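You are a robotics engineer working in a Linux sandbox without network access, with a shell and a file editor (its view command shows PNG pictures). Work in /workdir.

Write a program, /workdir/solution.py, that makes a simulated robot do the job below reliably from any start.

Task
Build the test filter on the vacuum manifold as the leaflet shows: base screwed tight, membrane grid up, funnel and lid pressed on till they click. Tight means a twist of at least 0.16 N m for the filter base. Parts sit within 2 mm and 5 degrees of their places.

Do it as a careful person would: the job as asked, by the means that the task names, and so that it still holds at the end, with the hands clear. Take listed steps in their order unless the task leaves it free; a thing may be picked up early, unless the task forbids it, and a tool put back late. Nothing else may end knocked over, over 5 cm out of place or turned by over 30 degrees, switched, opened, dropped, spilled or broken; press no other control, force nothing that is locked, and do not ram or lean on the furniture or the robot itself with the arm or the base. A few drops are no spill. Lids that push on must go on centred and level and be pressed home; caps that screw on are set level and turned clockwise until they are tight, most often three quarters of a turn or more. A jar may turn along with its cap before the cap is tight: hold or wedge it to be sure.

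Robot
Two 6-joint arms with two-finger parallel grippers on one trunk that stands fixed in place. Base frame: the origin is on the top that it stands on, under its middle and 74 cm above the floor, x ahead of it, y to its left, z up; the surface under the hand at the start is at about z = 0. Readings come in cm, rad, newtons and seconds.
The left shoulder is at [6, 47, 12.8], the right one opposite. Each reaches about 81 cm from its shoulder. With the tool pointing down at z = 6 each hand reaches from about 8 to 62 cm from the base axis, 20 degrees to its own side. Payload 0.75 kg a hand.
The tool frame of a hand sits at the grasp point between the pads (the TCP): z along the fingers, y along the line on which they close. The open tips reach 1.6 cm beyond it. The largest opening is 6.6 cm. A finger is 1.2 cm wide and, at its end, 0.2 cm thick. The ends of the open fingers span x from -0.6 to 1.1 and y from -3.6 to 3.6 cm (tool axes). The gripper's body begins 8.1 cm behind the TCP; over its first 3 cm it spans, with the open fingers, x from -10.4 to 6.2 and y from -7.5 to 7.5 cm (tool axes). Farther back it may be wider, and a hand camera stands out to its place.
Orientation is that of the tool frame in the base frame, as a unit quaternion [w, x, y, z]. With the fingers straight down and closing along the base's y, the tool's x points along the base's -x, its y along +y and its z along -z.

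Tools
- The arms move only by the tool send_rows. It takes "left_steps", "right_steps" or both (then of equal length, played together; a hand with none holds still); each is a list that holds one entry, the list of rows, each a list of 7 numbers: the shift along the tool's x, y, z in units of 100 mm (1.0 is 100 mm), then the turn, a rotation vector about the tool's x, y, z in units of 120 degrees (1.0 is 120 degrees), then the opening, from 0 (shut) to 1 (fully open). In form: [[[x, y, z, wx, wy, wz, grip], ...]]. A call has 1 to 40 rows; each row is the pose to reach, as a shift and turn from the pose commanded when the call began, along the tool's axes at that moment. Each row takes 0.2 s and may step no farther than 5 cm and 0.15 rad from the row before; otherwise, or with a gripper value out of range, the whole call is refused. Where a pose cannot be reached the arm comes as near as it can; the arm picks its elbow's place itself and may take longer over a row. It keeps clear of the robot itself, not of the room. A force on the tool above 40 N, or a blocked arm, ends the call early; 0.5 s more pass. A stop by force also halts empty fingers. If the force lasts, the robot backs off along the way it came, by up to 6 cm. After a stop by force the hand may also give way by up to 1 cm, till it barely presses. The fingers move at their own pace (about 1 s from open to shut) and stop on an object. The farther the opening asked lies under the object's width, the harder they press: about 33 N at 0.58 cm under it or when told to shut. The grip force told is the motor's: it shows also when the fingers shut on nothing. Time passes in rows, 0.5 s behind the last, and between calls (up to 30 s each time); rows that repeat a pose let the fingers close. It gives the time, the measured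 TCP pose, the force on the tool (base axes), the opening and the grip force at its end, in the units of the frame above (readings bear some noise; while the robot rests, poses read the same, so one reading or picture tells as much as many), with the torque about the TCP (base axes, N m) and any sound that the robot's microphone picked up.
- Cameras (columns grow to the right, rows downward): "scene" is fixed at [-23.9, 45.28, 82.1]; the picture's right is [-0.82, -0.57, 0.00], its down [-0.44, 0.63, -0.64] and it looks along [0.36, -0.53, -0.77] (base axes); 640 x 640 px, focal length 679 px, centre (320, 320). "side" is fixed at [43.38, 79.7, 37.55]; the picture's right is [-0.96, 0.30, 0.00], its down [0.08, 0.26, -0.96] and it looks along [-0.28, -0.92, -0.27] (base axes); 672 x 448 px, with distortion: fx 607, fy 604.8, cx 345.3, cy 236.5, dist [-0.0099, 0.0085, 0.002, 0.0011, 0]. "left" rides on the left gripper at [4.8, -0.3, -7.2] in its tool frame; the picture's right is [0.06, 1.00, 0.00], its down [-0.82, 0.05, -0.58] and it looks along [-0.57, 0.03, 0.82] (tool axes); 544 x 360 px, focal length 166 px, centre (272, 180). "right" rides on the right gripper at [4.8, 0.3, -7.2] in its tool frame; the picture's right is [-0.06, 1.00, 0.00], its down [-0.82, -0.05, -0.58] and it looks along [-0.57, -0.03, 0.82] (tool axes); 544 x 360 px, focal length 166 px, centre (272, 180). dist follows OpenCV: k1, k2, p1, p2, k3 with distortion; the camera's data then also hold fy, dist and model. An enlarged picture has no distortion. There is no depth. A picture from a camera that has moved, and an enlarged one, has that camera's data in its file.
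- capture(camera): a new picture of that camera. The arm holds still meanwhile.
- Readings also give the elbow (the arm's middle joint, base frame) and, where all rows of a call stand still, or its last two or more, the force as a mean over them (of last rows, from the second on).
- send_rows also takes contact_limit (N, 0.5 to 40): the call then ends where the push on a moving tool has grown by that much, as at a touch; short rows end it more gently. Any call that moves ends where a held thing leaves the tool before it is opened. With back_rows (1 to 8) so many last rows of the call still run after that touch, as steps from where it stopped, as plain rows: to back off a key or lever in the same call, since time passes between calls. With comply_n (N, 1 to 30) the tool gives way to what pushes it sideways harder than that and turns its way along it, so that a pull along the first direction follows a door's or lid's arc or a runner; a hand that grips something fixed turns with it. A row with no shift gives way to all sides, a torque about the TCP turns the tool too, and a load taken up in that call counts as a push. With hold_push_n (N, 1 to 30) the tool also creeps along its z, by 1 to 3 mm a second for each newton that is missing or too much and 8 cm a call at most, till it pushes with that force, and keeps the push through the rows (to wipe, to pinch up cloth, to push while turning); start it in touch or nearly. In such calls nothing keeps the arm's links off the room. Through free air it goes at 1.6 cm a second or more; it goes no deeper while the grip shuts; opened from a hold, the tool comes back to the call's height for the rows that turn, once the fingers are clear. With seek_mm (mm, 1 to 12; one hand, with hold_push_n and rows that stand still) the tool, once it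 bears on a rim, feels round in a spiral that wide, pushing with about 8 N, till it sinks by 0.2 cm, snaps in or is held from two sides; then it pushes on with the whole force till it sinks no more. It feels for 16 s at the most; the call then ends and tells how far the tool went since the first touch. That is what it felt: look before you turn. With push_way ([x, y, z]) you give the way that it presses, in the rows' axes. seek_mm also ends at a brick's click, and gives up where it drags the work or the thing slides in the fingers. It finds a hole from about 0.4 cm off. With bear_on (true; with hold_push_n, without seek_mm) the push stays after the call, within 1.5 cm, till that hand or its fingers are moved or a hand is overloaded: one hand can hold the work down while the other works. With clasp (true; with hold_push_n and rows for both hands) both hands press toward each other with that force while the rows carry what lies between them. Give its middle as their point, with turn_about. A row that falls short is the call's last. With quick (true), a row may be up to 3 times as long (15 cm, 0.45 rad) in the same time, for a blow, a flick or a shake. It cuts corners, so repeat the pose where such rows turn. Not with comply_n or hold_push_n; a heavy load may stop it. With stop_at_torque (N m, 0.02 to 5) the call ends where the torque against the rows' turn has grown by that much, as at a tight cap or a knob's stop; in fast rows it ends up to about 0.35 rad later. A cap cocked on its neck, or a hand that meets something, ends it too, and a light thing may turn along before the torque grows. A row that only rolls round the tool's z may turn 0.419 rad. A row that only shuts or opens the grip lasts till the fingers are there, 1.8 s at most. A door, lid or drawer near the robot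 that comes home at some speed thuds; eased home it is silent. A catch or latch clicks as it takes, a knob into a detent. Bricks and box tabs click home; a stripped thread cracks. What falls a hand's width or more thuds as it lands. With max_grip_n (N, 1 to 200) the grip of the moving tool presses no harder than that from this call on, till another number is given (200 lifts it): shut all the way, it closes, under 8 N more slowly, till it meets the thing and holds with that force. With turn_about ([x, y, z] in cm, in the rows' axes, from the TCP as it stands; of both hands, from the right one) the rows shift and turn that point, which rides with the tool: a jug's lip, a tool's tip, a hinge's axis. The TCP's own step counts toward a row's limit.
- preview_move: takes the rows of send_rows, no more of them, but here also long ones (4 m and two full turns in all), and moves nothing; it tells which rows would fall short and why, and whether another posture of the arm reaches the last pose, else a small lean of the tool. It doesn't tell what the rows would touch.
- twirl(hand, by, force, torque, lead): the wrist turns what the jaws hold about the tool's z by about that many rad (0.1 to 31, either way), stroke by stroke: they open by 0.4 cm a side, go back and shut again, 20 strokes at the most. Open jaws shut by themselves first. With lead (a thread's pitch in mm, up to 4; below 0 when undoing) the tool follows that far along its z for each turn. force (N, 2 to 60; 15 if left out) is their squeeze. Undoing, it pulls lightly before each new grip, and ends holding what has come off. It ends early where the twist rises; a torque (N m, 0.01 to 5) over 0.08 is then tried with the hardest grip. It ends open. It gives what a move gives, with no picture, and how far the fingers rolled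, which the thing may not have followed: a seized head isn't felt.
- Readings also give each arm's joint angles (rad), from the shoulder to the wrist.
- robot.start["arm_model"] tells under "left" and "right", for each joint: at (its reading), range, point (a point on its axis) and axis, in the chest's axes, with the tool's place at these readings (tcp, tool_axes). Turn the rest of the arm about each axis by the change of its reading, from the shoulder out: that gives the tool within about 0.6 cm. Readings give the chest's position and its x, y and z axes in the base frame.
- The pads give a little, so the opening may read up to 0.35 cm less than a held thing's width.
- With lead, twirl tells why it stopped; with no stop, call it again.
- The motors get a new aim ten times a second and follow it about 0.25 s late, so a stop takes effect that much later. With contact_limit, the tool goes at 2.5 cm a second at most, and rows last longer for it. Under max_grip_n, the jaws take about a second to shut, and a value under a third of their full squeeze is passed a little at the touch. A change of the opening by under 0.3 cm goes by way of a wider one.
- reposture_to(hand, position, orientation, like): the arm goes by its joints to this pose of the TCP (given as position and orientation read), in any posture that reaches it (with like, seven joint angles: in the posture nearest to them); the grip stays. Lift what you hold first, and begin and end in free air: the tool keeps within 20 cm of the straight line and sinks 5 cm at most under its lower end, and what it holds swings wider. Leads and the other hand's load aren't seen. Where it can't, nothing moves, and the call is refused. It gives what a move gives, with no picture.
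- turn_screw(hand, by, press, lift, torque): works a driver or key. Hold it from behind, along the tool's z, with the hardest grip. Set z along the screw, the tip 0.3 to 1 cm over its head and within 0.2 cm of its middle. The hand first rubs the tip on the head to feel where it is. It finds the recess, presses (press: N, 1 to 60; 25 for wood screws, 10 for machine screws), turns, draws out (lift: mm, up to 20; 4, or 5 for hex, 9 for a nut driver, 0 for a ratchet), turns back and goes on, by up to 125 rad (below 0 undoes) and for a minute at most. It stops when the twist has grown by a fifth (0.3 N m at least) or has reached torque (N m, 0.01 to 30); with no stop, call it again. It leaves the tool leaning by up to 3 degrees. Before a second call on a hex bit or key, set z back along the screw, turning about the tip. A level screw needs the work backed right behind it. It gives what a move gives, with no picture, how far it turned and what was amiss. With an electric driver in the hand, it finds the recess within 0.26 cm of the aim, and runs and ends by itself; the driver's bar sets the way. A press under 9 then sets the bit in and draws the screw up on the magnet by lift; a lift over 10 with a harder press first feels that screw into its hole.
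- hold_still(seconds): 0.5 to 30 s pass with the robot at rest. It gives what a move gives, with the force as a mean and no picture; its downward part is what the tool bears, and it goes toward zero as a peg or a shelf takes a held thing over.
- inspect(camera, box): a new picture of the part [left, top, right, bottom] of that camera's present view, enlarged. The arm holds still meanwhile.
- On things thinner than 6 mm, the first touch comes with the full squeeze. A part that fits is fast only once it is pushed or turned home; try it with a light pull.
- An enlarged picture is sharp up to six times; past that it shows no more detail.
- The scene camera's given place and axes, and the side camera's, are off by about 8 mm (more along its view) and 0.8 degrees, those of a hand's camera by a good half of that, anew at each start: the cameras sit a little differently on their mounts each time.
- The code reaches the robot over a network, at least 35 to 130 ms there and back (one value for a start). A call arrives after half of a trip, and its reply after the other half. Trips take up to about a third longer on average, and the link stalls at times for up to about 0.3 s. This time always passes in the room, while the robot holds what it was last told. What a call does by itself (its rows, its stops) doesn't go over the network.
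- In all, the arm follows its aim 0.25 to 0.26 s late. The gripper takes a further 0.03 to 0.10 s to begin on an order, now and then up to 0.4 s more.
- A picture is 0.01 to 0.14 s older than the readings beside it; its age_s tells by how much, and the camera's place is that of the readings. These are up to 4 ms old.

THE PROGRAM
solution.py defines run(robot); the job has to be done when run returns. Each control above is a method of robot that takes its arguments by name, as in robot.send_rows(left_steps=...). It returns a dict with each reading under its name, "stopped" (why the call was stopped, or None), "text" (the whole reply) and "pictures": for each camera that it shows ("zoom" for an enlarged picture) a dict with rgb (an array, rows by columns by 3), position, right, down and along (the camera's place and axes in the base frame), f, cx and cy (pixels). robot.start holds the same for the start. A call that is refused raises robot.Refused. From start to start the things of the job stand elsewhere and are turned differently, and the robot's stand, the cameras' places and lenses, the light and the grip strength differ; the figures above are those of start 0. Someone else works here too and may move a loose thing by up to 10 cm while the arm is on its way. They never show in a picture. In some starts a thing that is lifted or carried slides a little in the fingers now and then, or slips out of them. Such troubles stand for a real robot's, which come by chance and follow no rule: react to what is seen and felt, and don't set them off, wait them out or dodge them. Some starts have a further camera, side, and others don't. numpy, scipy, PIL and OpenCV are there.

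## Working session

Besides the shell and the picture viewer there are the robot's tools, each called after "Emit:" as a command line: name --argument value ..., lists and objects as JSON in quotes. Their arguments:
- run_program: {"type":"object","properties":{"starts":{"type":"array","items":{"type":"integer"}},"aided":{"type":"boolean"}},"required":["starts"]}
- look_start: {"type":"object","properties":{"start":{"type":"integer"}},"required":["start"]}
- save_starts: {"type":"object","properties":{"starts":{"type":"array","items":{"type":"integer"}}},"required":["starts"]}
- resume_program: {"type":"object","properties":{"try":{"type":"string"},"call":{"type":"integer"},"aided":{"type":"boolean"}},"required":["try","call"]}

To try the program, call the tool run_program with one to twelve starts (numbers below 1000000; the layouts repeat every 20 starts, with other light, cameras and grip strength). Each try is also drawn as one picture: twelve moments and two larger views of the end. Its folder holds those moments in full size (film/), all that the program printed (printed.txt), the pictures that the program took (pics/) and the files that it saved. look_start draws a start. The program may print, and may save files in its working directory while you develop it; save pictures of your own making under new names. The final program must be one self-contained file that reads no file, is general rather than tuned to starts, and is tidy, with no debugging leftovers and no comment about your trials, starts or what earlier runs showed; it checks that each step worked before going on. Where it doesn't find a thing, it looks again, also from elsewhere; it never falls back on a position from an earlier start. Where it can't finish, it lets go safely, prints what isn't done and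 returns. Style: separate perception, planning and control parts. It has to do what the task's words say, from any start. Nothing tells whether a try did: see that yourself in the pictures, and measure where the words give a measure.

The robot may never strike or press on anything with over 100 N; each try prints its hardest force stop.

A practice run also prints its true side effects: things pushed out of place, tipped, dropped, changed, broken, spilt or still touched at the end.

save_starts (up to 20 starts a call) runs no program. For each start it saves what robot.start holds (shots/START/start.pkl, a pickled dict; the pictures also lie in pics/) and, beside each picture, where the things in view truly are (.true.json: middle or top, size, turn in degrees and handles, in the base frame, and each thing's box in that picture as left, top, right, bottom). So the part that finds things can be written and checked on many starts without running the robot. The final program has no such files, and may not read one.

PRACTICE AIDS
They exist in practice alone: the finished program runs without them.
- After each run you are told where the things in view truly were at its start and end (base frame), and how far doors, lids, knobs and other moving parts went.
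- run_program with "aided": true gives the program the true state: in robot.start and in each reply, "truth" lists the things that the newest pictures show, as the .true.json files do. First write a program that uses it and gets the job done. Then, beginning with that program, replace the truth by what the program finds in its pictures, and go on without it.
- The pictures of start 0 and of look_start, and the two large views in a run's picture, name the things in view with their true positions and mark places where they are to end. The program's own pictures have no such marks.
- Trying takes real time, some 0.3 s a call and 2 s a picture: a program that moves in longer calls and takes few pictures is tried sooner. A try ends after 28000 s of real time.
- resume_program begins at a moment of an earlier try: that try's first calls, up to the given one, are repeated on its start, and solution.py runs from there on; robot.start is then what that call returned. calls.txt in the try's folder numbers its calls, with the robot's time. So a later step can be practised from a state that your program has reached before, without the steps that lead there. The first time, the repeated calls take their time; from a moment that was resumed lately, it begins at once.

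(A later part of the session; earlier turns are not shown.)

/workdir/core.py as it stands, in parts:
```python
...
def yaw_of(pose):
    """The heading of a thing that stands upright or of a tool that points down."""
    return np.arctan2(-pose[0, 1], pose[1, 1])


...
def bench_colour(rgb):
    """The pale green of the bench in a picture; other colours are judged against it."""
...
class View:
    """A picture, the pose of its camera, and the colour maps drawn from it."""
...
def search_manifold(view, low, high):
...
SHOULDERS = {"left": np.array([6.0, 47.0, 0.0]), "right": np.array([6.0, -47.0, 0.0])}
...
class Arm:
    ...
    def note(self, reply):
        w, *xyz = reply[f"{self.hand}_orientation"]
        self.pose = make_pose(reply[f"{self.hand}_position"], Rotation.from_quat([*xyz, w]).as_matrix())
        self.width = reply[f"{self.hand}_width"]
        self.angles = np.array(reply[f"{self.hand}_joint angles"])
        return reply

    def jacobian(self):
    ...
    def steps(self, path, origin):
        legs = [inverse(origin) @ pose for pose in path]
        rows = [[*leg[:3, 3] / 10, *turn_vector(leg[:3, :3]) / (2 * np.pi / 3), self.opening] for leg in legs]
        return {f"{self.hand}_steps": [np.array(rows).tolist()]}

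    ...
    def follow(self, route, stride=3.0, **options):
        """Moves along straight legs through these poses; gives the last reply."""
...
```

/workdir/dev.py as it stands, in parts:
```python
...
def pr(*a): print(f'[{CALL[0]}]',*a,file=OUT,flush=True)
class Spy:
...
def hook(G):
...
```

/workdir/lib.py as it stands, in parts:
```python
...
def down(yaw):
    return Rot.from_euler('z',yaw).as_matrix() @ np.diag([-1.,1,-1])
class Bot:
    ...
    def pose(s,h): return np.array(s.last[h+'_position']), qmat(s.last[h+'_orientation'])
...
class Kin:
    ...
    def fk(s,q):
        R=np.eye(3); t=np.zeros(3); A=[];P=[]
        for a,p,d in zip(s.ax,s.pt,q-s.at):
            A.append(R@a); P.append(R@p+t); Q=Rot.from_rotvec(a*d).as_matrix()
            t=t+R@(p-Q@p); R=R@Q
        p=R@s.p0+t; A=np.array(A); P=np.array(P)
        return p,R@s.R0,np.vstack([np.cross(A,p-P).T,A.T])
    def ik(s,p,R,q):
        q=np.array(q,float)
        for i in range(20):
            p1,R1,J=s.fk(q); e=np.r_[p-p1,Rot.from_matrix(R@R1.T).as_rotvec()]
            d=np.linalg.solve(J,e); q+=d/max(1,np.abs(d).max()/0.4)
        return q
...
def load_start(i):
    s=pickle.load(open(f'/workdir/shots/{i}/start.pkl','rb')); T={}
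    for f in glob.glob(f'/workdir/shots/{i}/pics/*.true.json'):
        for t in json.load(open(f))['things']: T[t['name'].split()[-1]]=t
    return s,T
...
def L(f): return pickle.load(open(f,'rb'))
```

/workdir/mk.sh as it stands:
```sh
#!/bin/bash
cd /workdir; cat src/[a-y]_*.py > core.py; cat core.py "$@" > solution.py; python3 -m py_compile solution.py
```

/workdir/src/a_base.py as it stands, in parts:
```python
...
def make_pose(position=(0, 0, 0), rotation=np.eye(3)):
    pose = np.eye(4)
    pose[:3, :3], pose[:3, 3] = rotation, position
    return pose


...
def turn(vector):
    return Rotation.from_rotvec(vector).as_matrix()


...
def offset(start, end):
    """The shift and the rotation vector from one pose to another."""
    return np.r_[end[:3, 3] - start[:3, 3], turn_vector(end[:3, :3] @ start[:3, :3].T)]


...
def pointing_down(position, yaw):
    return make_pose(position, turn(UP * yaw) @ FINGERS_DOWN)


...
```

View /workdir/tmp/m.png

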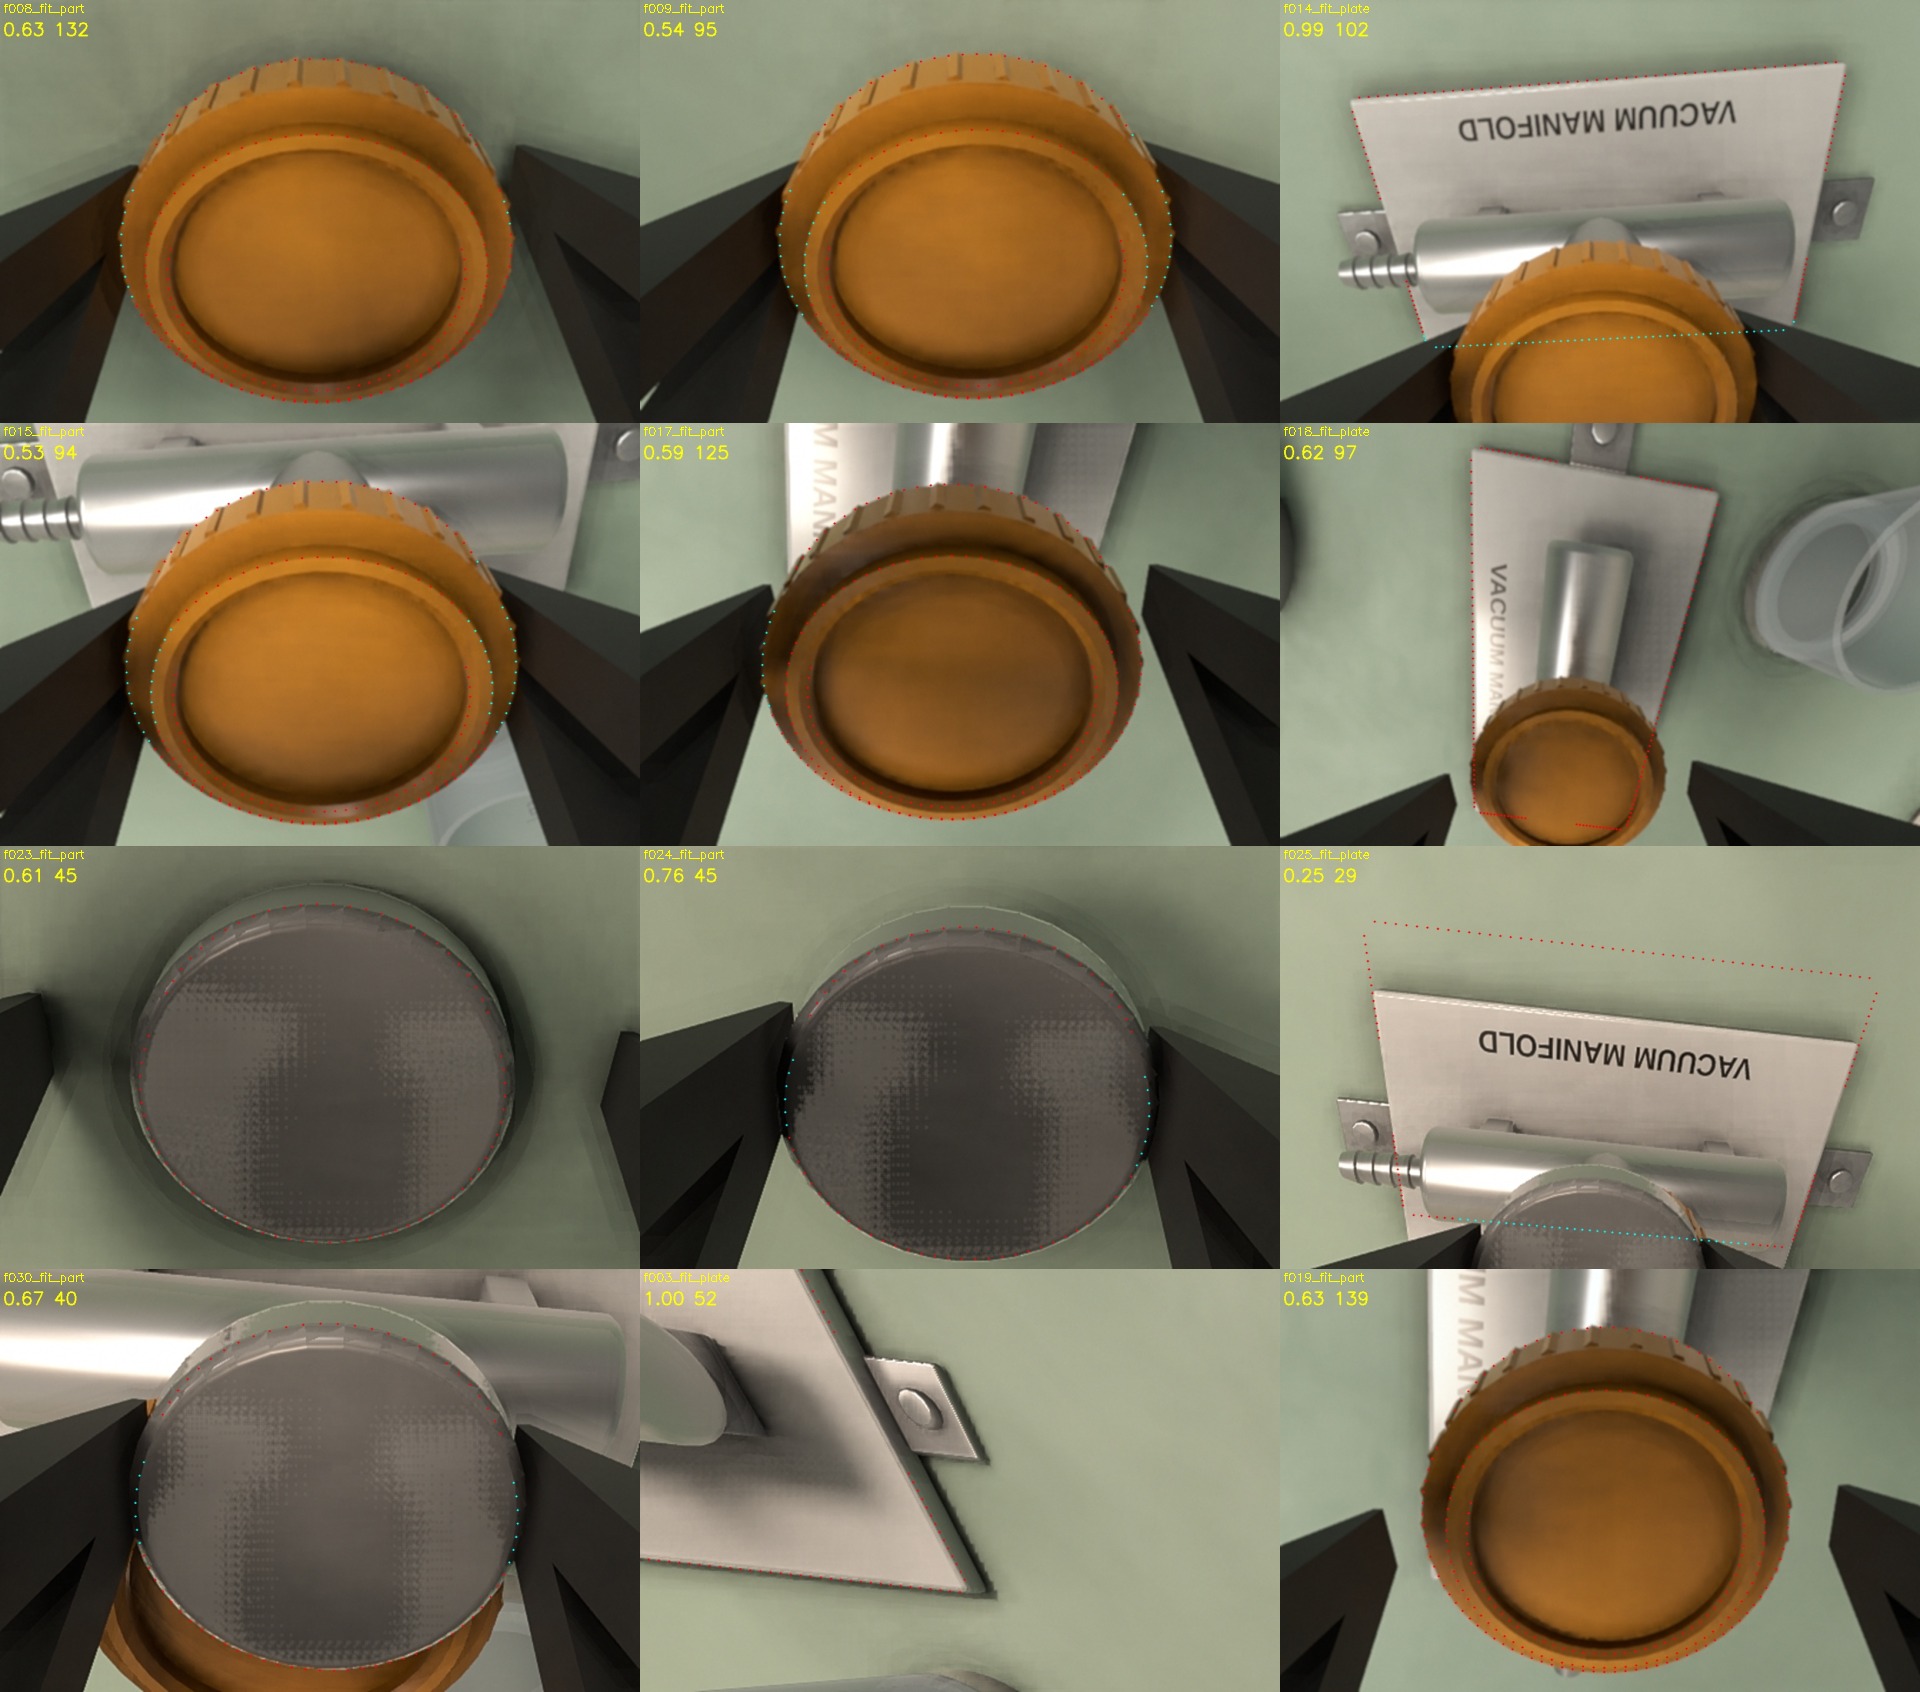

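```bash
cd /workdir
cat > t_lay.py <<'EOF'
from lib import *
import core as C
for i in range(20):
    s,T=load_start(i); p=s['pictures']['scene']; v=C.View(p,C.bench_colour(p['rgb'])); sc,M=C.search_manifold(v,(6,-25),(36,25))
    print(str(i).ljust(2),'M %5.1f %5.1f %4.0f'%(*M[:2,3],np.degrees(C.yaw_of(M))),' '.join('%s(%5.1f,%5.1f)'%(n[0],*T[n]['centre'][:2]) if n in T else n[0]+' '*13 for n in['base','disc','ring','funnel','lid','leaflet']),T.get('leaflet',{}).get('yaw'))
s=load_start(0)[0]; K=Kin(s,'right'); rng=np.array(s['arm_model']['right']['range'])[K.idx]
for d in (16,20,25,30,35,40,44,48,52,54,56,58,59):
    ok=[];q=K.at
    for z in np.arange(0,45,.5):
        P=np.array([6+d*.6,-47+d*.8,z]); q=K.ik(P,down(0),q)
        if np.linalg.norm(K.fk(q)[0]-P)<.01 and np.all((q>rng[:,0])&(q<rng[:,1])): ok.append(z)
        else: q=K.at
    print(d,ok and (min(ok),max(ok)))
EOF
python3 t_lay.py
```

```text
0  M  17.0  -3.8   90 b( 28.6,-19.3) d( 31.2, 22.0) r( 16.1,-36.8) f( 28.5,  1.0) l( 10.1, 32.0) l( 51.2, -4.2) -89.0
1  M  16.0  -4.0   93 b(  1.5,-14.9) d( 32.0, 16.6) r(  6.0,-33.7) f( 19.5, 15.7) l(  0.2, 23.3) l( 43.5,-14.8) -103.0
2  M  14.4   1.8   90 b( 17.5, 21.3) d( 20.0,  6.1) r(  8.5, 22.5) f(  7.7,-12.4) l( 22.4, -9.0) l              None
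3  M  18.8   4.8   88 b( 29.6,-10.3) d( 30.8, 11.8) r( 12.6,-25.7) f(  9.5, 32.3) l(  0.6, 20.4) l( 48.9, -1.4) -89.0
4  M  16.6   3.6   88 b( 20.1,-17.1) d( 24.1, 39.6) r(  5.7, -9.3) f(  9.1, 12.6) l( 16.2, 28.8) l( 41.8, -1.8) -88.0
5  M  17.8   3.6   92 b( 15.4,-15.4) d(  1.5,  8.7) r( 25.8, -7.9) f(  3.7,-11.6) l( 24.7, 19.8) l( 47.2, -4.0) -96.0
6  M  18.0  -5.4   93 b( 10.8, -7.4) d(  7.4, 10.0) r( 11.3,-23.1) f( 15.4, 16.0) l( 35.7, 10.1) l( 43.6,-18.9) -91.0
7  M  12.6   6.4   90 b( 20.6,  4.8) d( 15.5,-33.2) r( 30.1, 22.3) f( 28.2,-21.6) l( 30.2, -8.8) l              None
8  M  17.0  -4.6   88 b( 29.5,-31.5) d(  7.1,-10.0) r( 18.5,-21.1) f( 21.9, 22.3) l(  9.5, 14.9) l( 39.1,  2.0) -88.0
9  M  18.2  -4.4   90 b(  2.4,-29.6) d(  9.4, -5.5) r( 10.2,-17.2) f( 16.0, 29.9) l(  9.9,  5.3) l( 42.8,-15.9) -90.0
10 M  17.6  -6.6   92 b(  3.1,-20.1) d( 33.7, 19.5) r(  9.7, -0.1) f( 20.9, 19.4) l( 10.7, 18.4) l( 38.5,-11.5) -104.0
11 M  16.8   6.6   93 b( 33.1, -4.1) d(  2.9, 24.9) r( 15.5,-18.4) f(  3.4, 12.0) l( 17.8, 36.9) l( 50.1,  8.3) -88.0
12 M  12.0   5.2   93 b( 22.5, 13.5) d( 31.0,  9.1) r( 25.3, 23.0) f( 16.4, -8.6) l( 14.3,-21.5) l              None
13 M  17.0   2.8   88 b( 14.0, -9.1) d(  7.8,  7.1) r( 28.8,  4.2) f( 26.6, 22.9) l( 19.3, 41.7) l              None
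14 M  18.0  -3.6   87 b( 25.1,-23.9) d( 10.3,  6.3) r( 18.9,-41.1) f( 11.9, 24.0) l( 22.7, 10.4) l( 46.3,-11.5) -87.0
15 M  19.0  -6.6   88 b( 17.2,-22.3) d( 19.9, 12.5) r(  9.0, -8.5) f(  0.5, 29.7) l(  8.9, 12.8) l( 43.3,  6.9) -79.0
16 M  18.0  -4.8   87 b( 26.9,-33.6) d( 28.0, 10.9) r( 18.6,-24.2) f(  7.0,-11.0) l( 11.2,  9.9) l( 43.9,-14.9) -87.0
17 M  12.0   3.2   88 b(  4.7, 12.4) d( 26.0,  5.1) r( 24.0, 13.5) f( 20.2,-19.2) l( 20.2, -8.8) l              None
18 M  19.4  -6.2   92 b(  2.3,-14.4) d(  9.2, -0.7) r( 14.5,-35.0) f( 13.9, 19.0) l( 35.8, 28.6) l( 36.4, -1.8) -99.0
19 M  10.6  -8.4   88 b( 15.3, 12.8) d(  5.0,-14.6) r( 24.3, 10.7) f( 23.4, -4.0) l( 30.6,-34.7) l              None
16 (np.float64(0.0), np.float64(39.5))
20 (np.float64(0.0), np.float64(40.5))
25 (np.float64(0.0), np.float64(41.0))
30 (np.float64(0.0), np.float64(40.0))
35 (np.float64(0.0), np.float64(39.0))
40 (np.float64(0.0), np.float64(36.5))
44 (np.float64(0.0), np.float64(33.5))
48 (np.float64(0.0), np.float64(29.5))
52 (np.float64(0.0), np.float64(23.5))
54 (np.float64(0.0), np.float64(20.0))
56 (np.float64(0.0), np.float64(15.5))
58 (np.float64(0.0), np.float64(10.0))
59 (np.float64(0.0), np.float64(6.5))
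```

```bash
cd /workdir && cat > exp2.py <<'EOF'
import sys; sys.path.insert(0,'/workdir')
import dev; from dev import pr,TRUTH
dev.hook(globals())
def run(robot):
    robot=dev.Spy(robot); arms={h:Arm(robot,h) for h in SHOULDERS}; rng=np.random.default_rng(1)
    park={h:pointing_down((24,s*42,24),0) for h,s in(('left',1),('right',-1))}
    for h,a in arms.items(): a.follow([make_pose(a.pose[:3,3]+[-4,0,2],a.pose[:3,:3]),park[h]])
    for h,a in arms.items():
        P0=np.array([18,-5,14.]); a.follow([pointing_down(P0+[0,0,4],0)]); a.follow([pointing_down(P0,0)])
        J=a.jacobian(); pr(h,'J mm/10mrad',J[:3].T.round(1).tolist())
        def sh(x): return make_pose(a.pose[:3,3]+x[:3],turn(x[3:])@a.pose[:3,:3])
        import itertools
        mag=np.array([12,45,25,25,25,0])*1e-3
        R=min((J@(mag*np.array(s+(1,))) for s in itertools.product((1,-1),repeat=5)),key=lambda x:np.hypot(*x[:2])+(x[2]<0)*9); pr('R',R)
        for name,pat,vec in (('ilc',[1,1,.5,0],R),('ilc_slow',[1,1,.8,.6,.4,.2,0],R),('vert',[1,1,.5,0],np.array([0,0,1.5,0,0,0]))):
            for t in range(3):
                G=pointing_down(P0+rng.uniform(-.3,.3,3),0); s=name
                for it in range(6):
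                    e=offset(a.pose,G); a.note(robot.send_rows(**a.steps([sh(e+k*vec) for k in pat],a.pose))); x=offset(G,a.pose)
                    s+=' | %4.1f %4.1f %4.1f %.1f'%(*x[:3]*10,np.degrees(np.linalg.norm(x[3:])))
                pr(s)
        for t in range(4):
            G=pointing_down(P0+rng.uniform(-.3,.3,3),0); s='plain'
            for it in range(12):
                e=offset(a.pose,G); e[3:]*=0.3; a.note(robot.send_rows(**a.steps([sh(e*0.8)],a.pose))); x=offset(G,a.pose)
                s+=' | %.1f %.1f %.1f'%(np.hypot(*x[:2])*10,x[2]*10,np.degrees(np.linalg.norm(x[3:])))
            pr(s)
        a.follow([pointing_down(P0+[0,0,4],0),park[h]])
EOF
./mk.sh exp2.py
```

```text
(no output)
```

Emit:
run_program --starts '[0,20]'

```text
start 0: the program ran to its end; ended at 284 s after 212 calls; force stops 0; side effects: none; picture: runs/011_start0/film.png
truly, at the start (base frame, cm): support disc middle [31.2, 22.0, 0.5], turned 89.0 degrees; membrane ring middle [16.1, -36.8, 0.5], turned -167.0 degrees; filter base middle [28.6, -19.3, 1.8], turned 140.0 degrees; filter funnel middle [28.5, 1.0, 3.8], turned 145.0 degrees; vented lid middle [10.1, 32.0, 1.3], turned 159.0 degrees; leaflet middle [51.2, -4.2, 13.3], turned -89.0 degrees
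truly, at the end (base frame, cm): support disc middle [31.2, 22.0, 0.5], turned 89.0 degrees; membrane ring middle [16.1, -36.8, 0.5], turned -167.0 degrees; filter base middle [28.6, -19.3, 1.8], turned 140.0 degrees; filter funnel middle [28.5, 1.0, 3.8], turned 145.0 degrees; vented lid middle [10.1, 32.0, 1.3], turned 159.0 degrees

start 20: the program ran to its end; ended at 274 s after 212 calls; force stops 0; side effects: none; picture: runs/011_start20/film.png
truly, at the start (base frame, cm): support disc middle [31.2, 22.0, 0.5], turned 89.0 degrees; membrane ring middle [16.1, -36.8, 0.5], turned -167.0 degrees; filter base middle [28.6, -19.3, 1.8], turned 140.0 degrees; filter funnel middle [28.5, 1.0, 3.8], turned 145.0 degrees; vented lid middle [10.1, 32.0, 1.3], turned 159.0 degrees; leaflet middle [51.2, -4.2, 13.3], turned -89.0 degrees
truly, at the end (base frame, cm): support disc middle [31.2, 22.0, 0.5], turned 89.0 degrees; membrane ring middle [16.1, -36.8, 0.5], turned -167.0 degrees; filter base middle [28.6, -19.3, 1.8], turned 140.0 degrees; filter funnel middle [28.5, 1.0, 3.8], turned 145.0 degrees; vented lid middle [10.1, 32.0, 1.3], turned 159.0 degrees
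```

```bash
cd /workdir && cat runs/011_start0/log.txt | cut -c1-220; grep -v plain runs/011_start20/log.txt | cut -c1-220
```

```text
[4] left J mm/10mrad [[-52.2, -11.8, -0.0], [0.1, -0.2, -53.5], [-4.2, 18.4, -29.6], [-19.5, -4.4, -0.1], [-4.4, 19.5, 0.3], [-0.0, 0.0, 0.0]]
[4] R [ 0.14  0.02  1.66 -0.05  0.01  0.01]
[10] ilc |  1.9  0.9  4.7 1.2 |  0.1  1.0  3.3 0.4 |  0.4  1.1 -1.9 0.4 | -0.1 -0.1 -0.7 0.3 | -0.5 -0.1 -1.2 0.0 |  0.3  0.7  0.8 0.4
[16] ilc | -0.9  0.0  2.9 0.3 | -0.2  0.0  0.2 0.2 |  0.2  0.2 -0.8 0.2 |  0.8 -0.3 -2.3 0.1 |  0.0 -0.3  2.1 0.2 | -0.5 -0.8 -2.6 0.2
[22] ilc |  0.4 -0.5 -1.6 0.3 |  0.2 -0.2 -1.3 0.3 | -0.8  0.8  4.9 0.4 | -0.1  0.1  1.1 0.4 |  0.2  0.2  0.7 0.2 |  0.1 -0.2 -2.1 0.3
[28] ilc_slow |  0.4 -0.0 -2.7 0.3 |  0.0 -0.2  2.6 0.3 | -0.8  1.4 -0.1 0.4 |  0.0 -0.6  0.6 0.5 |  0.0 -0.1 -0.1 0.2 |  1.0  0.2  0.3 0.2
[34] ilc_slow | -0.1 -0.2 -2.6 0.4 | -0.4  0.1  1.4 0.2 | -0.6 -0.4 -0.2 0.5 |  0.9  0.1 -1.1 0.7 |  0.1 -0.0  2.2 0.3 | -0.4 -0.2  0.9 0.2
[40] ilc_slow |  0.3  0.4 -0.4 0.2 |  0.6 -0.6  0.2 0.3 | -0.4  0.4 -2.8 0.4 | -0.6 -0.3  1.0 0.2 |  0.6 -0.3  0.4 0.3 | -0.4 -0.2  1.0 0.2
[46] vert |  0.8 -1.8  3.9 0.4 | -1.0  0.2 -5.5 0.6 | -1.4 -0.7 -1.8 0.3 | -0.6  0.5 -6.1 0.7 |  0.9  0.4 -4.3 0.6 |  0.6 -0.4 -4.2 0.3
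[52] vert | -0.1 -0.1 -0.9 0.3 | -0.7 -0.4  0.2 0.1 |  0.1  1.2 -1.5 0.2 |  0.4 -0.4  7.6 0.7 |  0.3  1.0  0.4 0.2 |  1.0 -0.2  7.8 0.8
[58] vert | -1.4 -0.7  3.5 0.4 |  0.0  0.6  0.8 0.1 |  0.4 -0.1  1.0 0.2 |  0.4 -0.2  1.1 0.3 |  0.0 -0.1 -2.9 0.2 | -0.8  0.2  0.3 0.2
[70] plain | 3.0 -0.2 0.2 | 1.1 -0.0 0.2 | 0.5 0.5 0.2 | 0.3 0.6 0.2 | 0.8 0.4 0.2 | 0.9 -0.1 0.2 | 0.9 -0.0 0.2 | 0.8 -0.1 0.2 | 0.5 -0.1 0.2 | 0.2 -0.0 0.1 | 0.3 -0.1 0.1 | 0.3 -0.2 0.0
[82] plain | 1.0 1.7 0.0 | 0.5 1.5 0.3 | 1.6 0.5 0.5 | 1.4 -1.2 0.4 | 0.6 -4.7 0.3 | 1.5 -3.7 0.6 | 0.6 3.7 0.2 | 0.9 3.8 0.4 | 0.8 0.6 0.3 | 0.3 -2.8 0.2 | 0.6 -3.3 0.3 | 1.8 -3.7 0.7
[94] plain | 2.3 -0.1 0.5 | 2.2 -0.1 0.5 | 0.8 -8.0 1.1 | 0.9 -2.5 1.1 | 0.1 1.1 0.8 | 1.4 0.4 0.5 | 0.8 -2.2 0.5 | 0.4 -3.5 0.7 | 1.4 -3.5 1.1 | 0.7 -0.9 0.6 | 0.6 -0.4 0.5 | 0.6 -0.0 0.3
[106] plain | 1.4 3.5 0.2 | 1.0 0.1 0.2 | 0.5 -0.1 0.2 | 0.3 0.2 0.2 | 0.7 -0.5 0.4 | 1.3 -0.5 0.1 | 1.0 3.3 0.3 | 0.8 3.8 0.4 | 0.8 4.2 0.7 | 1.4 1.3 0.8 | 1.4 1.1 0.9 | 0.4 -1.1 0.6
[109] right J mm/10mrad [[-42.2, 12.1, 0.0], [0.5, 1.7, -43.9], [-6.9, -24.3, -29.4], [-18.9, 5.3, -0.1], [-5.4, -19.2, 0.1], [-0.0, -0.0, 0.0]]
[109] R [ 0.05  0.04  2.71  0.05  0.01 -0.02]
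[115] ilc |  0.0  0.7 -1.6 0.5 |  0.2 -0.1  1.1 0.4 | -0.7  0.6 -1.1 0.3 |  0.5  0.1  0.5 0.2 |  0.3  0.1  0.1 0.2 |  0.1 -0.6 -0.9 0.4
[121] ilc |  0.3  1.1  0.4 0.3 | -0.8 -0.4  0.2 0.3 |  0.1 -0.6  0.1 0.2 | -1.8  0.9 -0.5 0.3 |  0.8 -0.6  0.7 0.4 |  0.7  0.5  0.1 0.3
[127] ilc |  0.7 -1.3 -0.1 0.3 |  0.2  0.1 -0.4 0.2 |  0.0  0.8 -0.7 0.1 |  0.6  0.4  0.5 0.2 | -0.4 -1.5 -1.8 0.3 | -0.8  1.0  0.9 0.2
[133] ilc_slow |  0.4  0.6  1.3 0.3 | -0.6  0.1  0.2 0.3 |  0.6 -0.6 -0.5 0.2 | -1.1  0.1  0.3 0.1 |  0.3  1.0  0.2 0.2 |  0.7 -1.4 -0.5 0.4
[139] ilc_slow |  0.5  1.2  0.3 0.3 | -0.8 -0.2  0.2 0.3 |  0.6 -1.0 -0.4 0.1 | -0.5 -0.1  0.4 0.3 |  0.3  0.2 -1.9 0.4 |  0.1  0.9  2.3 0.4
[145] ilc_slow | -1.1 -0.9  0.4 0.5 | -0.0  0.8 -0.0 0.3 |  1.4 -0.4 -0.8 0.3 | -0.7 -0.3  0.5 0.2 |  0.6  0.0 -1.4 0.3 |  0.1 -0.6  0.5 0.2
[151] vert | -1.9  0.9  0.5 0.2 | -0.4 -0.2 -2.6 0.3 |  1.1  0.3 -0.0 0.2 |  0.6 -1.0 -2.2 0.4 |  0.6 -0.2 -2.2 0.0 | -0.6  0.2 -1.4 0.1
[157] vert | -0.9  0.8 -4.7 0.6 | -0.9  0.5  2.7 0.2 |  0.5  0.1  0.5 0.3 | -0.2 -0.9  0.3 0.1 |  1.1  1.1  3.5 0.5 |  0.5 -0.7  1.5 0.1
[163] vert | -0.8 -0.6  5.0 0.7 | -0.2  0.8  0.2 0.0 | -0.6 -0.1 -1.8 0.3 |  0.8  0.9  1.0 0.0 |  0.2 -1.1 -2.8 0.5 |  0.2  0.8 -2.7 0.2
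[175] plain | 2.0 -6.6 0.1 | 1.0 -6.5 0.8 | 2.0 -3.8 1.3 | 0.3 1.5 1.1 | 0.9 1.8 0.7 | 1.1 0.8 0.6 | 0.5 -0.9 0.6 | 0.6 -0.0 0.3 | 0.7 -0.0 0.3 | 0.6 0.1 0.3 | 0.4 0.2 0.3 | 0.2 0.6 0.2
[187] plain | 2.4 2.5 0.4 | 1.1 0.9 0.4 | 0.4 -2.0 0.3 | 0.4 -2.0 0.2 | 0.4 -1.9 0.2 | 0.9 -1.5 0.3 | 1.0 -0.1 0.3 | 0.2 1.9 0.3 | 0.3 2.2 0.3 | 0.3 2.4 0.3 | 1.1 2.0 0.5 | 1.2 1.3 0.6
[199] plain | 1.2 -0.9 0.5 | 1.2 -0.9 0.5 | 0.9 2.0 0.3 | 0.8 2.2 0.4 | 0.6 2.4 0.4 | 0.5 2.4 0.6 | 2.0 2.3 0.9 | 1.3 0.7 0.8 | 1.1 0.5 0.8 | 0.8 0.1 0.5 | 1.2 -0.1 0.5 | 1.3 -0.2 0.5
[211] plain | 1.5 -2.3 0.3 | 1.9 -1.8 0.2 | 0.8 1.2 0.2 | 0.4 0.5 0.2 | 0.4 0.3 0.2 | 0.5 0.4 0.2 | 0.6 0.5 0.2 | 0.7 0.5 0.2 | 0.6 0.8 0.2 | 0.6 0.6 0.2 | 0.8 -0.2 0.1 | 0.4 -1.2 0.2
[4] left J mm/10mrad [[-52.2, -11.7, -0.0], [0.2, -1.0, -53.5], [-4.0, 17.9, -29.8], [-19.5, -4.3, -0.1], [-4.4, 19.5, 0.1], [0.0, 0.0, 0.0]]
[4] R [-0.14 -0.03  1.66 -0.04 -0.03 -0.01]
[10] ilc |  0.5  0.7 -1.8 0.4 |  0.9  1.3  0.7 0.3 | -0.8  0.5  5.0 0.5 |  0.6  0.4 -1.0 0.4 | -0.2 -0.2 -2.4 0.3 | -0.1 -0.3 -1.7 0.3
[16] ilc |  1.0  0.2  4.8 0.4 | -1.0  0.0 -0.7 0.3 |  0.2 -1.6 -2.7 0.3 | -0.8  0.5 -0.4 0.4 |  0.9  1.0  0.3 0.3 | -1.2 -1.0  0.5 0.4
[22] ilc |  2.0 -0.7 -0.8 0.5 | -0.9  1.8  2.8 0.3 |  0.3 -1.5  1.4 0.5 | -0.9  1.4 -0.4 0.4 |  0.3  0.0  0.2 0.0 | -0.1 -0.1 -1.3 0.2
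[28] ilc_slow |  0.0 -0.1 -4.1 0.4 |  0.0  0.1  4.6 0.6 |  0.1 -0.7  2.2 0.5 | -0.9 -0.1 -2.3 0.6 |  0.3 -0.4 -4.2 0.3 |  0.4  1.0  0.5 0.4
[34] ilc_slow |  0.0  0.3  1.9 0.2 | -0.6 -0.9  1.2 0.3 |  0.5  0.8 -0.6 0.4 | -0.1  0.6 -0.1 0.3 | -0.1 -0.4  1.4 0.2 |  0.0 -1.0 -1.1 0.1
[40] ilc_slow |  0.5 -0.2  0.6 0.1 |  0.5  1.4 -2.2 0.4 | -0.6 -1.6  1.7 0.4 |  0.1  0.7 -2.4 0.3 | -0.6  0.7  3.1 0.4 |  0.5 -0.3  0.6 0.2
[46] vert |  1.5 -1.6 -0.2 0.4 |  0.4  0.3 -12.8 1.1 | -0.8 -0.5 -4.6 0.7 | -0.2  0.4 -2.2 0.2 | -0.2 -0.2  3.2 0.3 | -0.5  0.1 -0.4 0.2
[52] vert | -0.4 -0.6  0.4 0.1 |  0.6  0.4  0.1 0.4 |  0.9  0.4  2.5 0.2 |  0.9  0.2 -4.5 0.1 |  0.5 -0.5  2.8 0.3 | -0.5  0.1 -2.0 0.1
[58] vert | -2.9  0.4 -1.0 0.2 |  1.6 -1.2  7.8 0.8 |  1.0  1.3  0.7 0.1 | -0.6  0.1  0.8 0.3 | -0.4 -0.3  4.1 0.4 | -0.5  0.8 -0.0 0.2
[109] right J mm/10mrad [[-42.3, 12.1, 0.0], [0.5, 1.7, -44.0], [-6.9, -24.2, -29.5], [-18.9, 5.4, -0.1], [-5.5, -19.2, 0.0], [-0.0, -0.0, 0.0]]
[109] R [ 0.05  0.04  2.72  0.05  0.01 -0.02]
[115] ilc |  0.1 -0.8 -1.3 0.4 | -0.1 -0.8  0.7 0.3 |  0.6 -0.1 -0.2 0.3 | -0.9  1.5  0.5 0.2 |  0.1 -1.0 -0.5 0.3 |  0.6  0.7  0.5 0.3
[121] ilc | -0.1 -1.0  0.1 0.3 |  0.3  0.7 -0.5 0.0 | -0.2 -0.8  0.3 0.3 | -0.3  0.9 -0.5 0.3 | -0.9 -0.1 -0.8 0.3 |  1.3  0.4  0.4 0.1
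[127] ilc |  0.0  0.8  0.4 0.3 |  0.1 -0.6  0.8 0.1 | -0.3  0.3 -0.5 0.3 | -0.9  0.2  0.6 0.3 |  1.4 -0.4  0.1 0.3 | -0.2 -0.3 -1.1 0.1
[133] ilc_slow | -0.8 -0.1  0.4 0.3 |  0.3  0.5 -0.7 0.2 | -0.1 -1.1  0.9 0.1 |  0.1  0.3 -0.4 0.2 |  0.8 -0.2  0.2 0.1 | -0.4  0.6 -0.2 0.0
[139] ilc_slow | -0.5 -0.4 -1.4 0.3 |  0.5  0.9  1.3 0.2 | -0.5 -0.8  0.4 0.4 | -0.0  1.1 -0.5 0.1 |  0.7 -0.6 -0.2 0.4 | -1.3 -0.6 -0.4 0.5
[145] ilc_slow |  0.9  0.3  0.4 0.4 |  0.1  0.1  0.4 0.4 | -0.3 -1.0 -0.6 0.3 | -0.5  0.9  0.6 0.4 |  0.4  0.0  0.3 0.2 |  1.0 -0.2 -0.7 0.2
[151] vert | -0.6  0.4  0.6 0.2 | -0.7 -0.7 -1.3 0.2 | -0.5  0.2  0.6 0.1 | -0.1  0.2  0.7 0.1 | -0.2 -0.2 -0.2 0.3 |  0.0  0.0 -1.1 0.1
[157] vert |  1.0  0.6 -8.8 1.1 | -0.0 -0.0 -1.8 0.3 |  0.1  0.6  0.1 0.1 |  0.2 -0.2 -1.1 0.1 | -0.3 -0.4  1.5 0.2 |  0.1  0.1  1.6 0.4
[163] vert | -0.1 -0.4  8.7 1.2 | -0.0  0.7  0.9 0.2 | -0.1  0.4 -0.1 0.2 | -0.3  0.1  0.2 0.3 | -0.5 -0.7 -1.3 0.4 | -0.0 -0.5 -2.4 0.3
```

```bash
cd /workdir && grep "^\[119\]" runs/010_start0/log.txt | cut -c330-700; python3 - <<'EOF'
from lib import *
import core as C
fs=['runs/010_start0/f021_fit_part.pk','runs/010_start0/f023_fit_part.pk']+[f for f in sorted(glob.glob('runs/010_start3/f*_fit_part.pk')) if 'disc' in str(L(f)['truth']) and f[-15:-12] in('021','023','024','026')]
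o=[]
for f in fs:
    d=L(f); v=C.View(d['pic'],d['bench'],d['camera']); rgb=v.rgb[:,:,::-1]
    g=lambda x:cv2.cvtColor(np.clip(x,0,255).astype(np.uint8),cv2.COLOR_GRAY2BGR)
    o.append(np.vstack([np.clip(rgb*1.6,0,255).astype(np.uint8),g(v.channels['grey']*130+60)])[:,70:-70])
cv2.imwrite('tmp/a.png',np.hstack(o[:5]))
EOF
grep -n "=====\|_fit_part" runs/010_start3/log.txt | sed -n 10,50p | cut -c1-150
```

```text
s are from after the stop); the commanded pose is now the measured one'] [31.54, 22.27, 1.67] [-2.8, 2.8, -2.2] [-0.12, -0.1, 0.04] 6.02 1.7
48:[83] f016_fit_part sup 0.04 n 3 pos [17.93  5.45  8.29] d [-0.01 -0.   -0.  ] tilt [ 1.97 -1.15]
51:[85] f017_fit_part sup 0.03 n 2 pos [17.96  5.49  8.22] d [-0.    0.04 -0.  ] tilt [ 1.76 -1.13]
55:[89] f019_fit_part sup 0.02 n 4 pos [17.98  5.1   7.73] d [-0.04 -0.01 -0.02] tilt [ 0.28 -0.95]
70:[102] ===== disc
74:[107] f020_fit_part sup 0.61 n 45 pos [30.97 12.72 -0.63] d [ 0.17  0.92 -0.63] tilt [0.25 0.25]
89:[121] f021_fit_part sup 0.52 n 36 pos [31.13 12.64 -0.32] d [ 0.16 -0.07  0.3 ] tilt [0.47 0.37]
105:[135] f022_fit_part sup 0.59 n 44 pos [31.25 12.56 -0.4 ] d [ 0.12 -0.08 -0.07] tilt [0.95 0.67]
118:[146] f023_fit_part sup 0.62 n 46 pos [31.28 12.53 -0.39] d [ 0.03 -0.02  0.01] tilt [0.98 0.81]
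122:[149] f024_fit_part sup 0.67 n 39 pos [30.5  13.54  0.49] d [0.13 0.1  0.04] tilt [4.54 2.98]
151:[175] f026_fit_part sup 0.40 n 23 pos [22.36  9.58 10.72] d [ 0.01 -0.12 -0.08] tilt [14.59  7.82]
167:[189] f028_fit_part sup 0.45 n 26 pos [22.37  9.5  10.86] d [-0.01 -0.12 -0.07] tilt [14.61  7.61]
183:[203] f030_fit_part sup 0.44 n 25 pos [22.36  9.44 10.95] d [-0.02 -0.12 -0.03] tilt [14.45  7.47]
187:[205] f031_fit_part sup 0.43 n 25 pos [20.49  9.29  6.5 ] d [-0.01 -0.13 -0.05] tilt [ 9.6  14.95]
192:[209] f033_fit_part sup 0.12 n 6 pos [18.55  5.32 10.82] d [ 0.04 -0.14  0.05] tilt [2.74 0.05]
207:[222] ===== ring
211:[227] f034_fit_part sup 0.99 n 156 pos [ 12.62 -25.77   0.01] d [ 0.02 -0.07  0.01] tilt [ 0.98 -1.48]
226:[241] f035_fit_part sup 0.98 n 154 pos [ 12.51 -25.79   0.01] d [-0.11 -0.02  0.  ] tilt [ 0.53 -1.04]
232:[245] f036_fit_part sup 0.99 n 155 pos [ 12.51 -25.79  -0.  ] d [ 0.    0.01 -0.01] tilt [ 0.5 -0.9]
246:[257] f037_fit_part sup 0.99 n 155 pos [ 12.45 -25.81   0.02] d [-0.06 -0.02  0.02] tilt [ 0.49 -0.8 ]
250:[260] f038_fit_part sup 0.99 n 134 pos [ 12.32 -26.04   3.4 ] d [0.04 0.06 0.04] tilt [-0.5  -0.76]
279:[286] f040_fit_part sup 0.04 n 3 pos [18.6   4.69 14.26] d [ 0.01 -0.01  0.  ] tilt [17.83 -8.  ]
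295:[300] f042_fit_part sup 0.03 n 2 pos [18.7   4.78 14.16] d [-0.01 -0.01 -0.01] tilt [17.67 -7.97]
311:[314] f044_fit_part sup 0.03 n 2 pos [18.72  4.82 14.09] d [-0.01 -0.   -0.  ] tilt [17.61 -7.92]
315:[316] f045_fit_part sup 0.04 n 3 pos [18.82  4.93 13.93] d [0.03 0.   0.02] tilt [17.73 -7.82]
320:[320] f047_fit_part sup 0.01 n 1 pos [18.06  5.12 11.4 ] d [0.06 0.01 0.02] tilt [ 0.32 -0.77]
323:[323] ===== funnel
327:[328] f048_fit_part sup 0.75 n 46 pos [ 9.38 33.24  0.84] d [-0.12  0.94  0.84] tilt [0.36 0.4 ]
342:[342] f049_fit_part sup 0.49 n 40 pos [ 9.97 33.11  0.76] d [ 0.58 -0.13 -0.08] tilt [0.23 0.86]
358:[356] f050_fit_part sup 0.85 n 77 pos [10.04 33.34 -0.06] d [ 0.08  0.23 -0.82] tilt [ 0.62 -0.1 ]
366:[362] f051_fit_part sup 0.89 n 67 pos [10.14 33.29 -0.1 ] d [ 0.1  -0.05 -0.04] tilt [ 0.78 -0.5 ]
370:[365] f052_fit_part sup 1.00 n 66 pos [10.01 33.91  3.1 ] d [0.08 0.09 0.04] tilt [ 2.13 -0.15]
391:[385] f054_fit_part sup 0.24 n 16 pos [19.5   5.14 14.67] d [-0.01 -0.01  0.04] tilt [-9.6  -4.38]
407:[399] f056_fit_part sup 0.38 n 25 pos [18.93  4.88 12.54] d [-0.03 -0.08  0.02] tilt [-7.12 -3.34]
423:[413] f058_fit_part sup 0.29 n 19 pos [18.62  5.1  12.25] d [-0.04 -0.06  0.01] tilt [-3.66 -1.85]
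427:[415] f059_fit_part sup 0.35 n 23 pos [17.    3.97  9.33] d [-0.1  -0.   -0.18] tilt [-2.21  1.92]
432:[419] f061_fit_part sup 0.09 n 7 pos [18.28  5.89 10.5 ] d [-0.05  0.03 -0.11] tilt [ 1.71 -1.08]
435:[422] ===== lid
439:[427] f062_fit_part sup 0.94 n 131 pos [ 1.76 21.6  -0.4 ] d [ 1.16  1.2  -0.4 ] tilt [ 2.2  -0.61]
444:[431] f063_fit_part sup 0.91 n 118 pos [ 1.75 21.38 -0.4 ] d [-0.   -0.22  0.  ] tilt [ 2.13 -0.68]
450:[435] f064_fit_part sup 0.90 n 110 pos [ 1.72 21.4  -0.4 ] d [-0.04  0.02 -0.01] tilt [ 2.09 -0.57]
455:[438] f065_fit_part sup 0.89 n 101 pos [ 1.72 21.34 -0.41] d [ 0.   -0.06 -0.01] tilt [ 2.17 -0.67]
```

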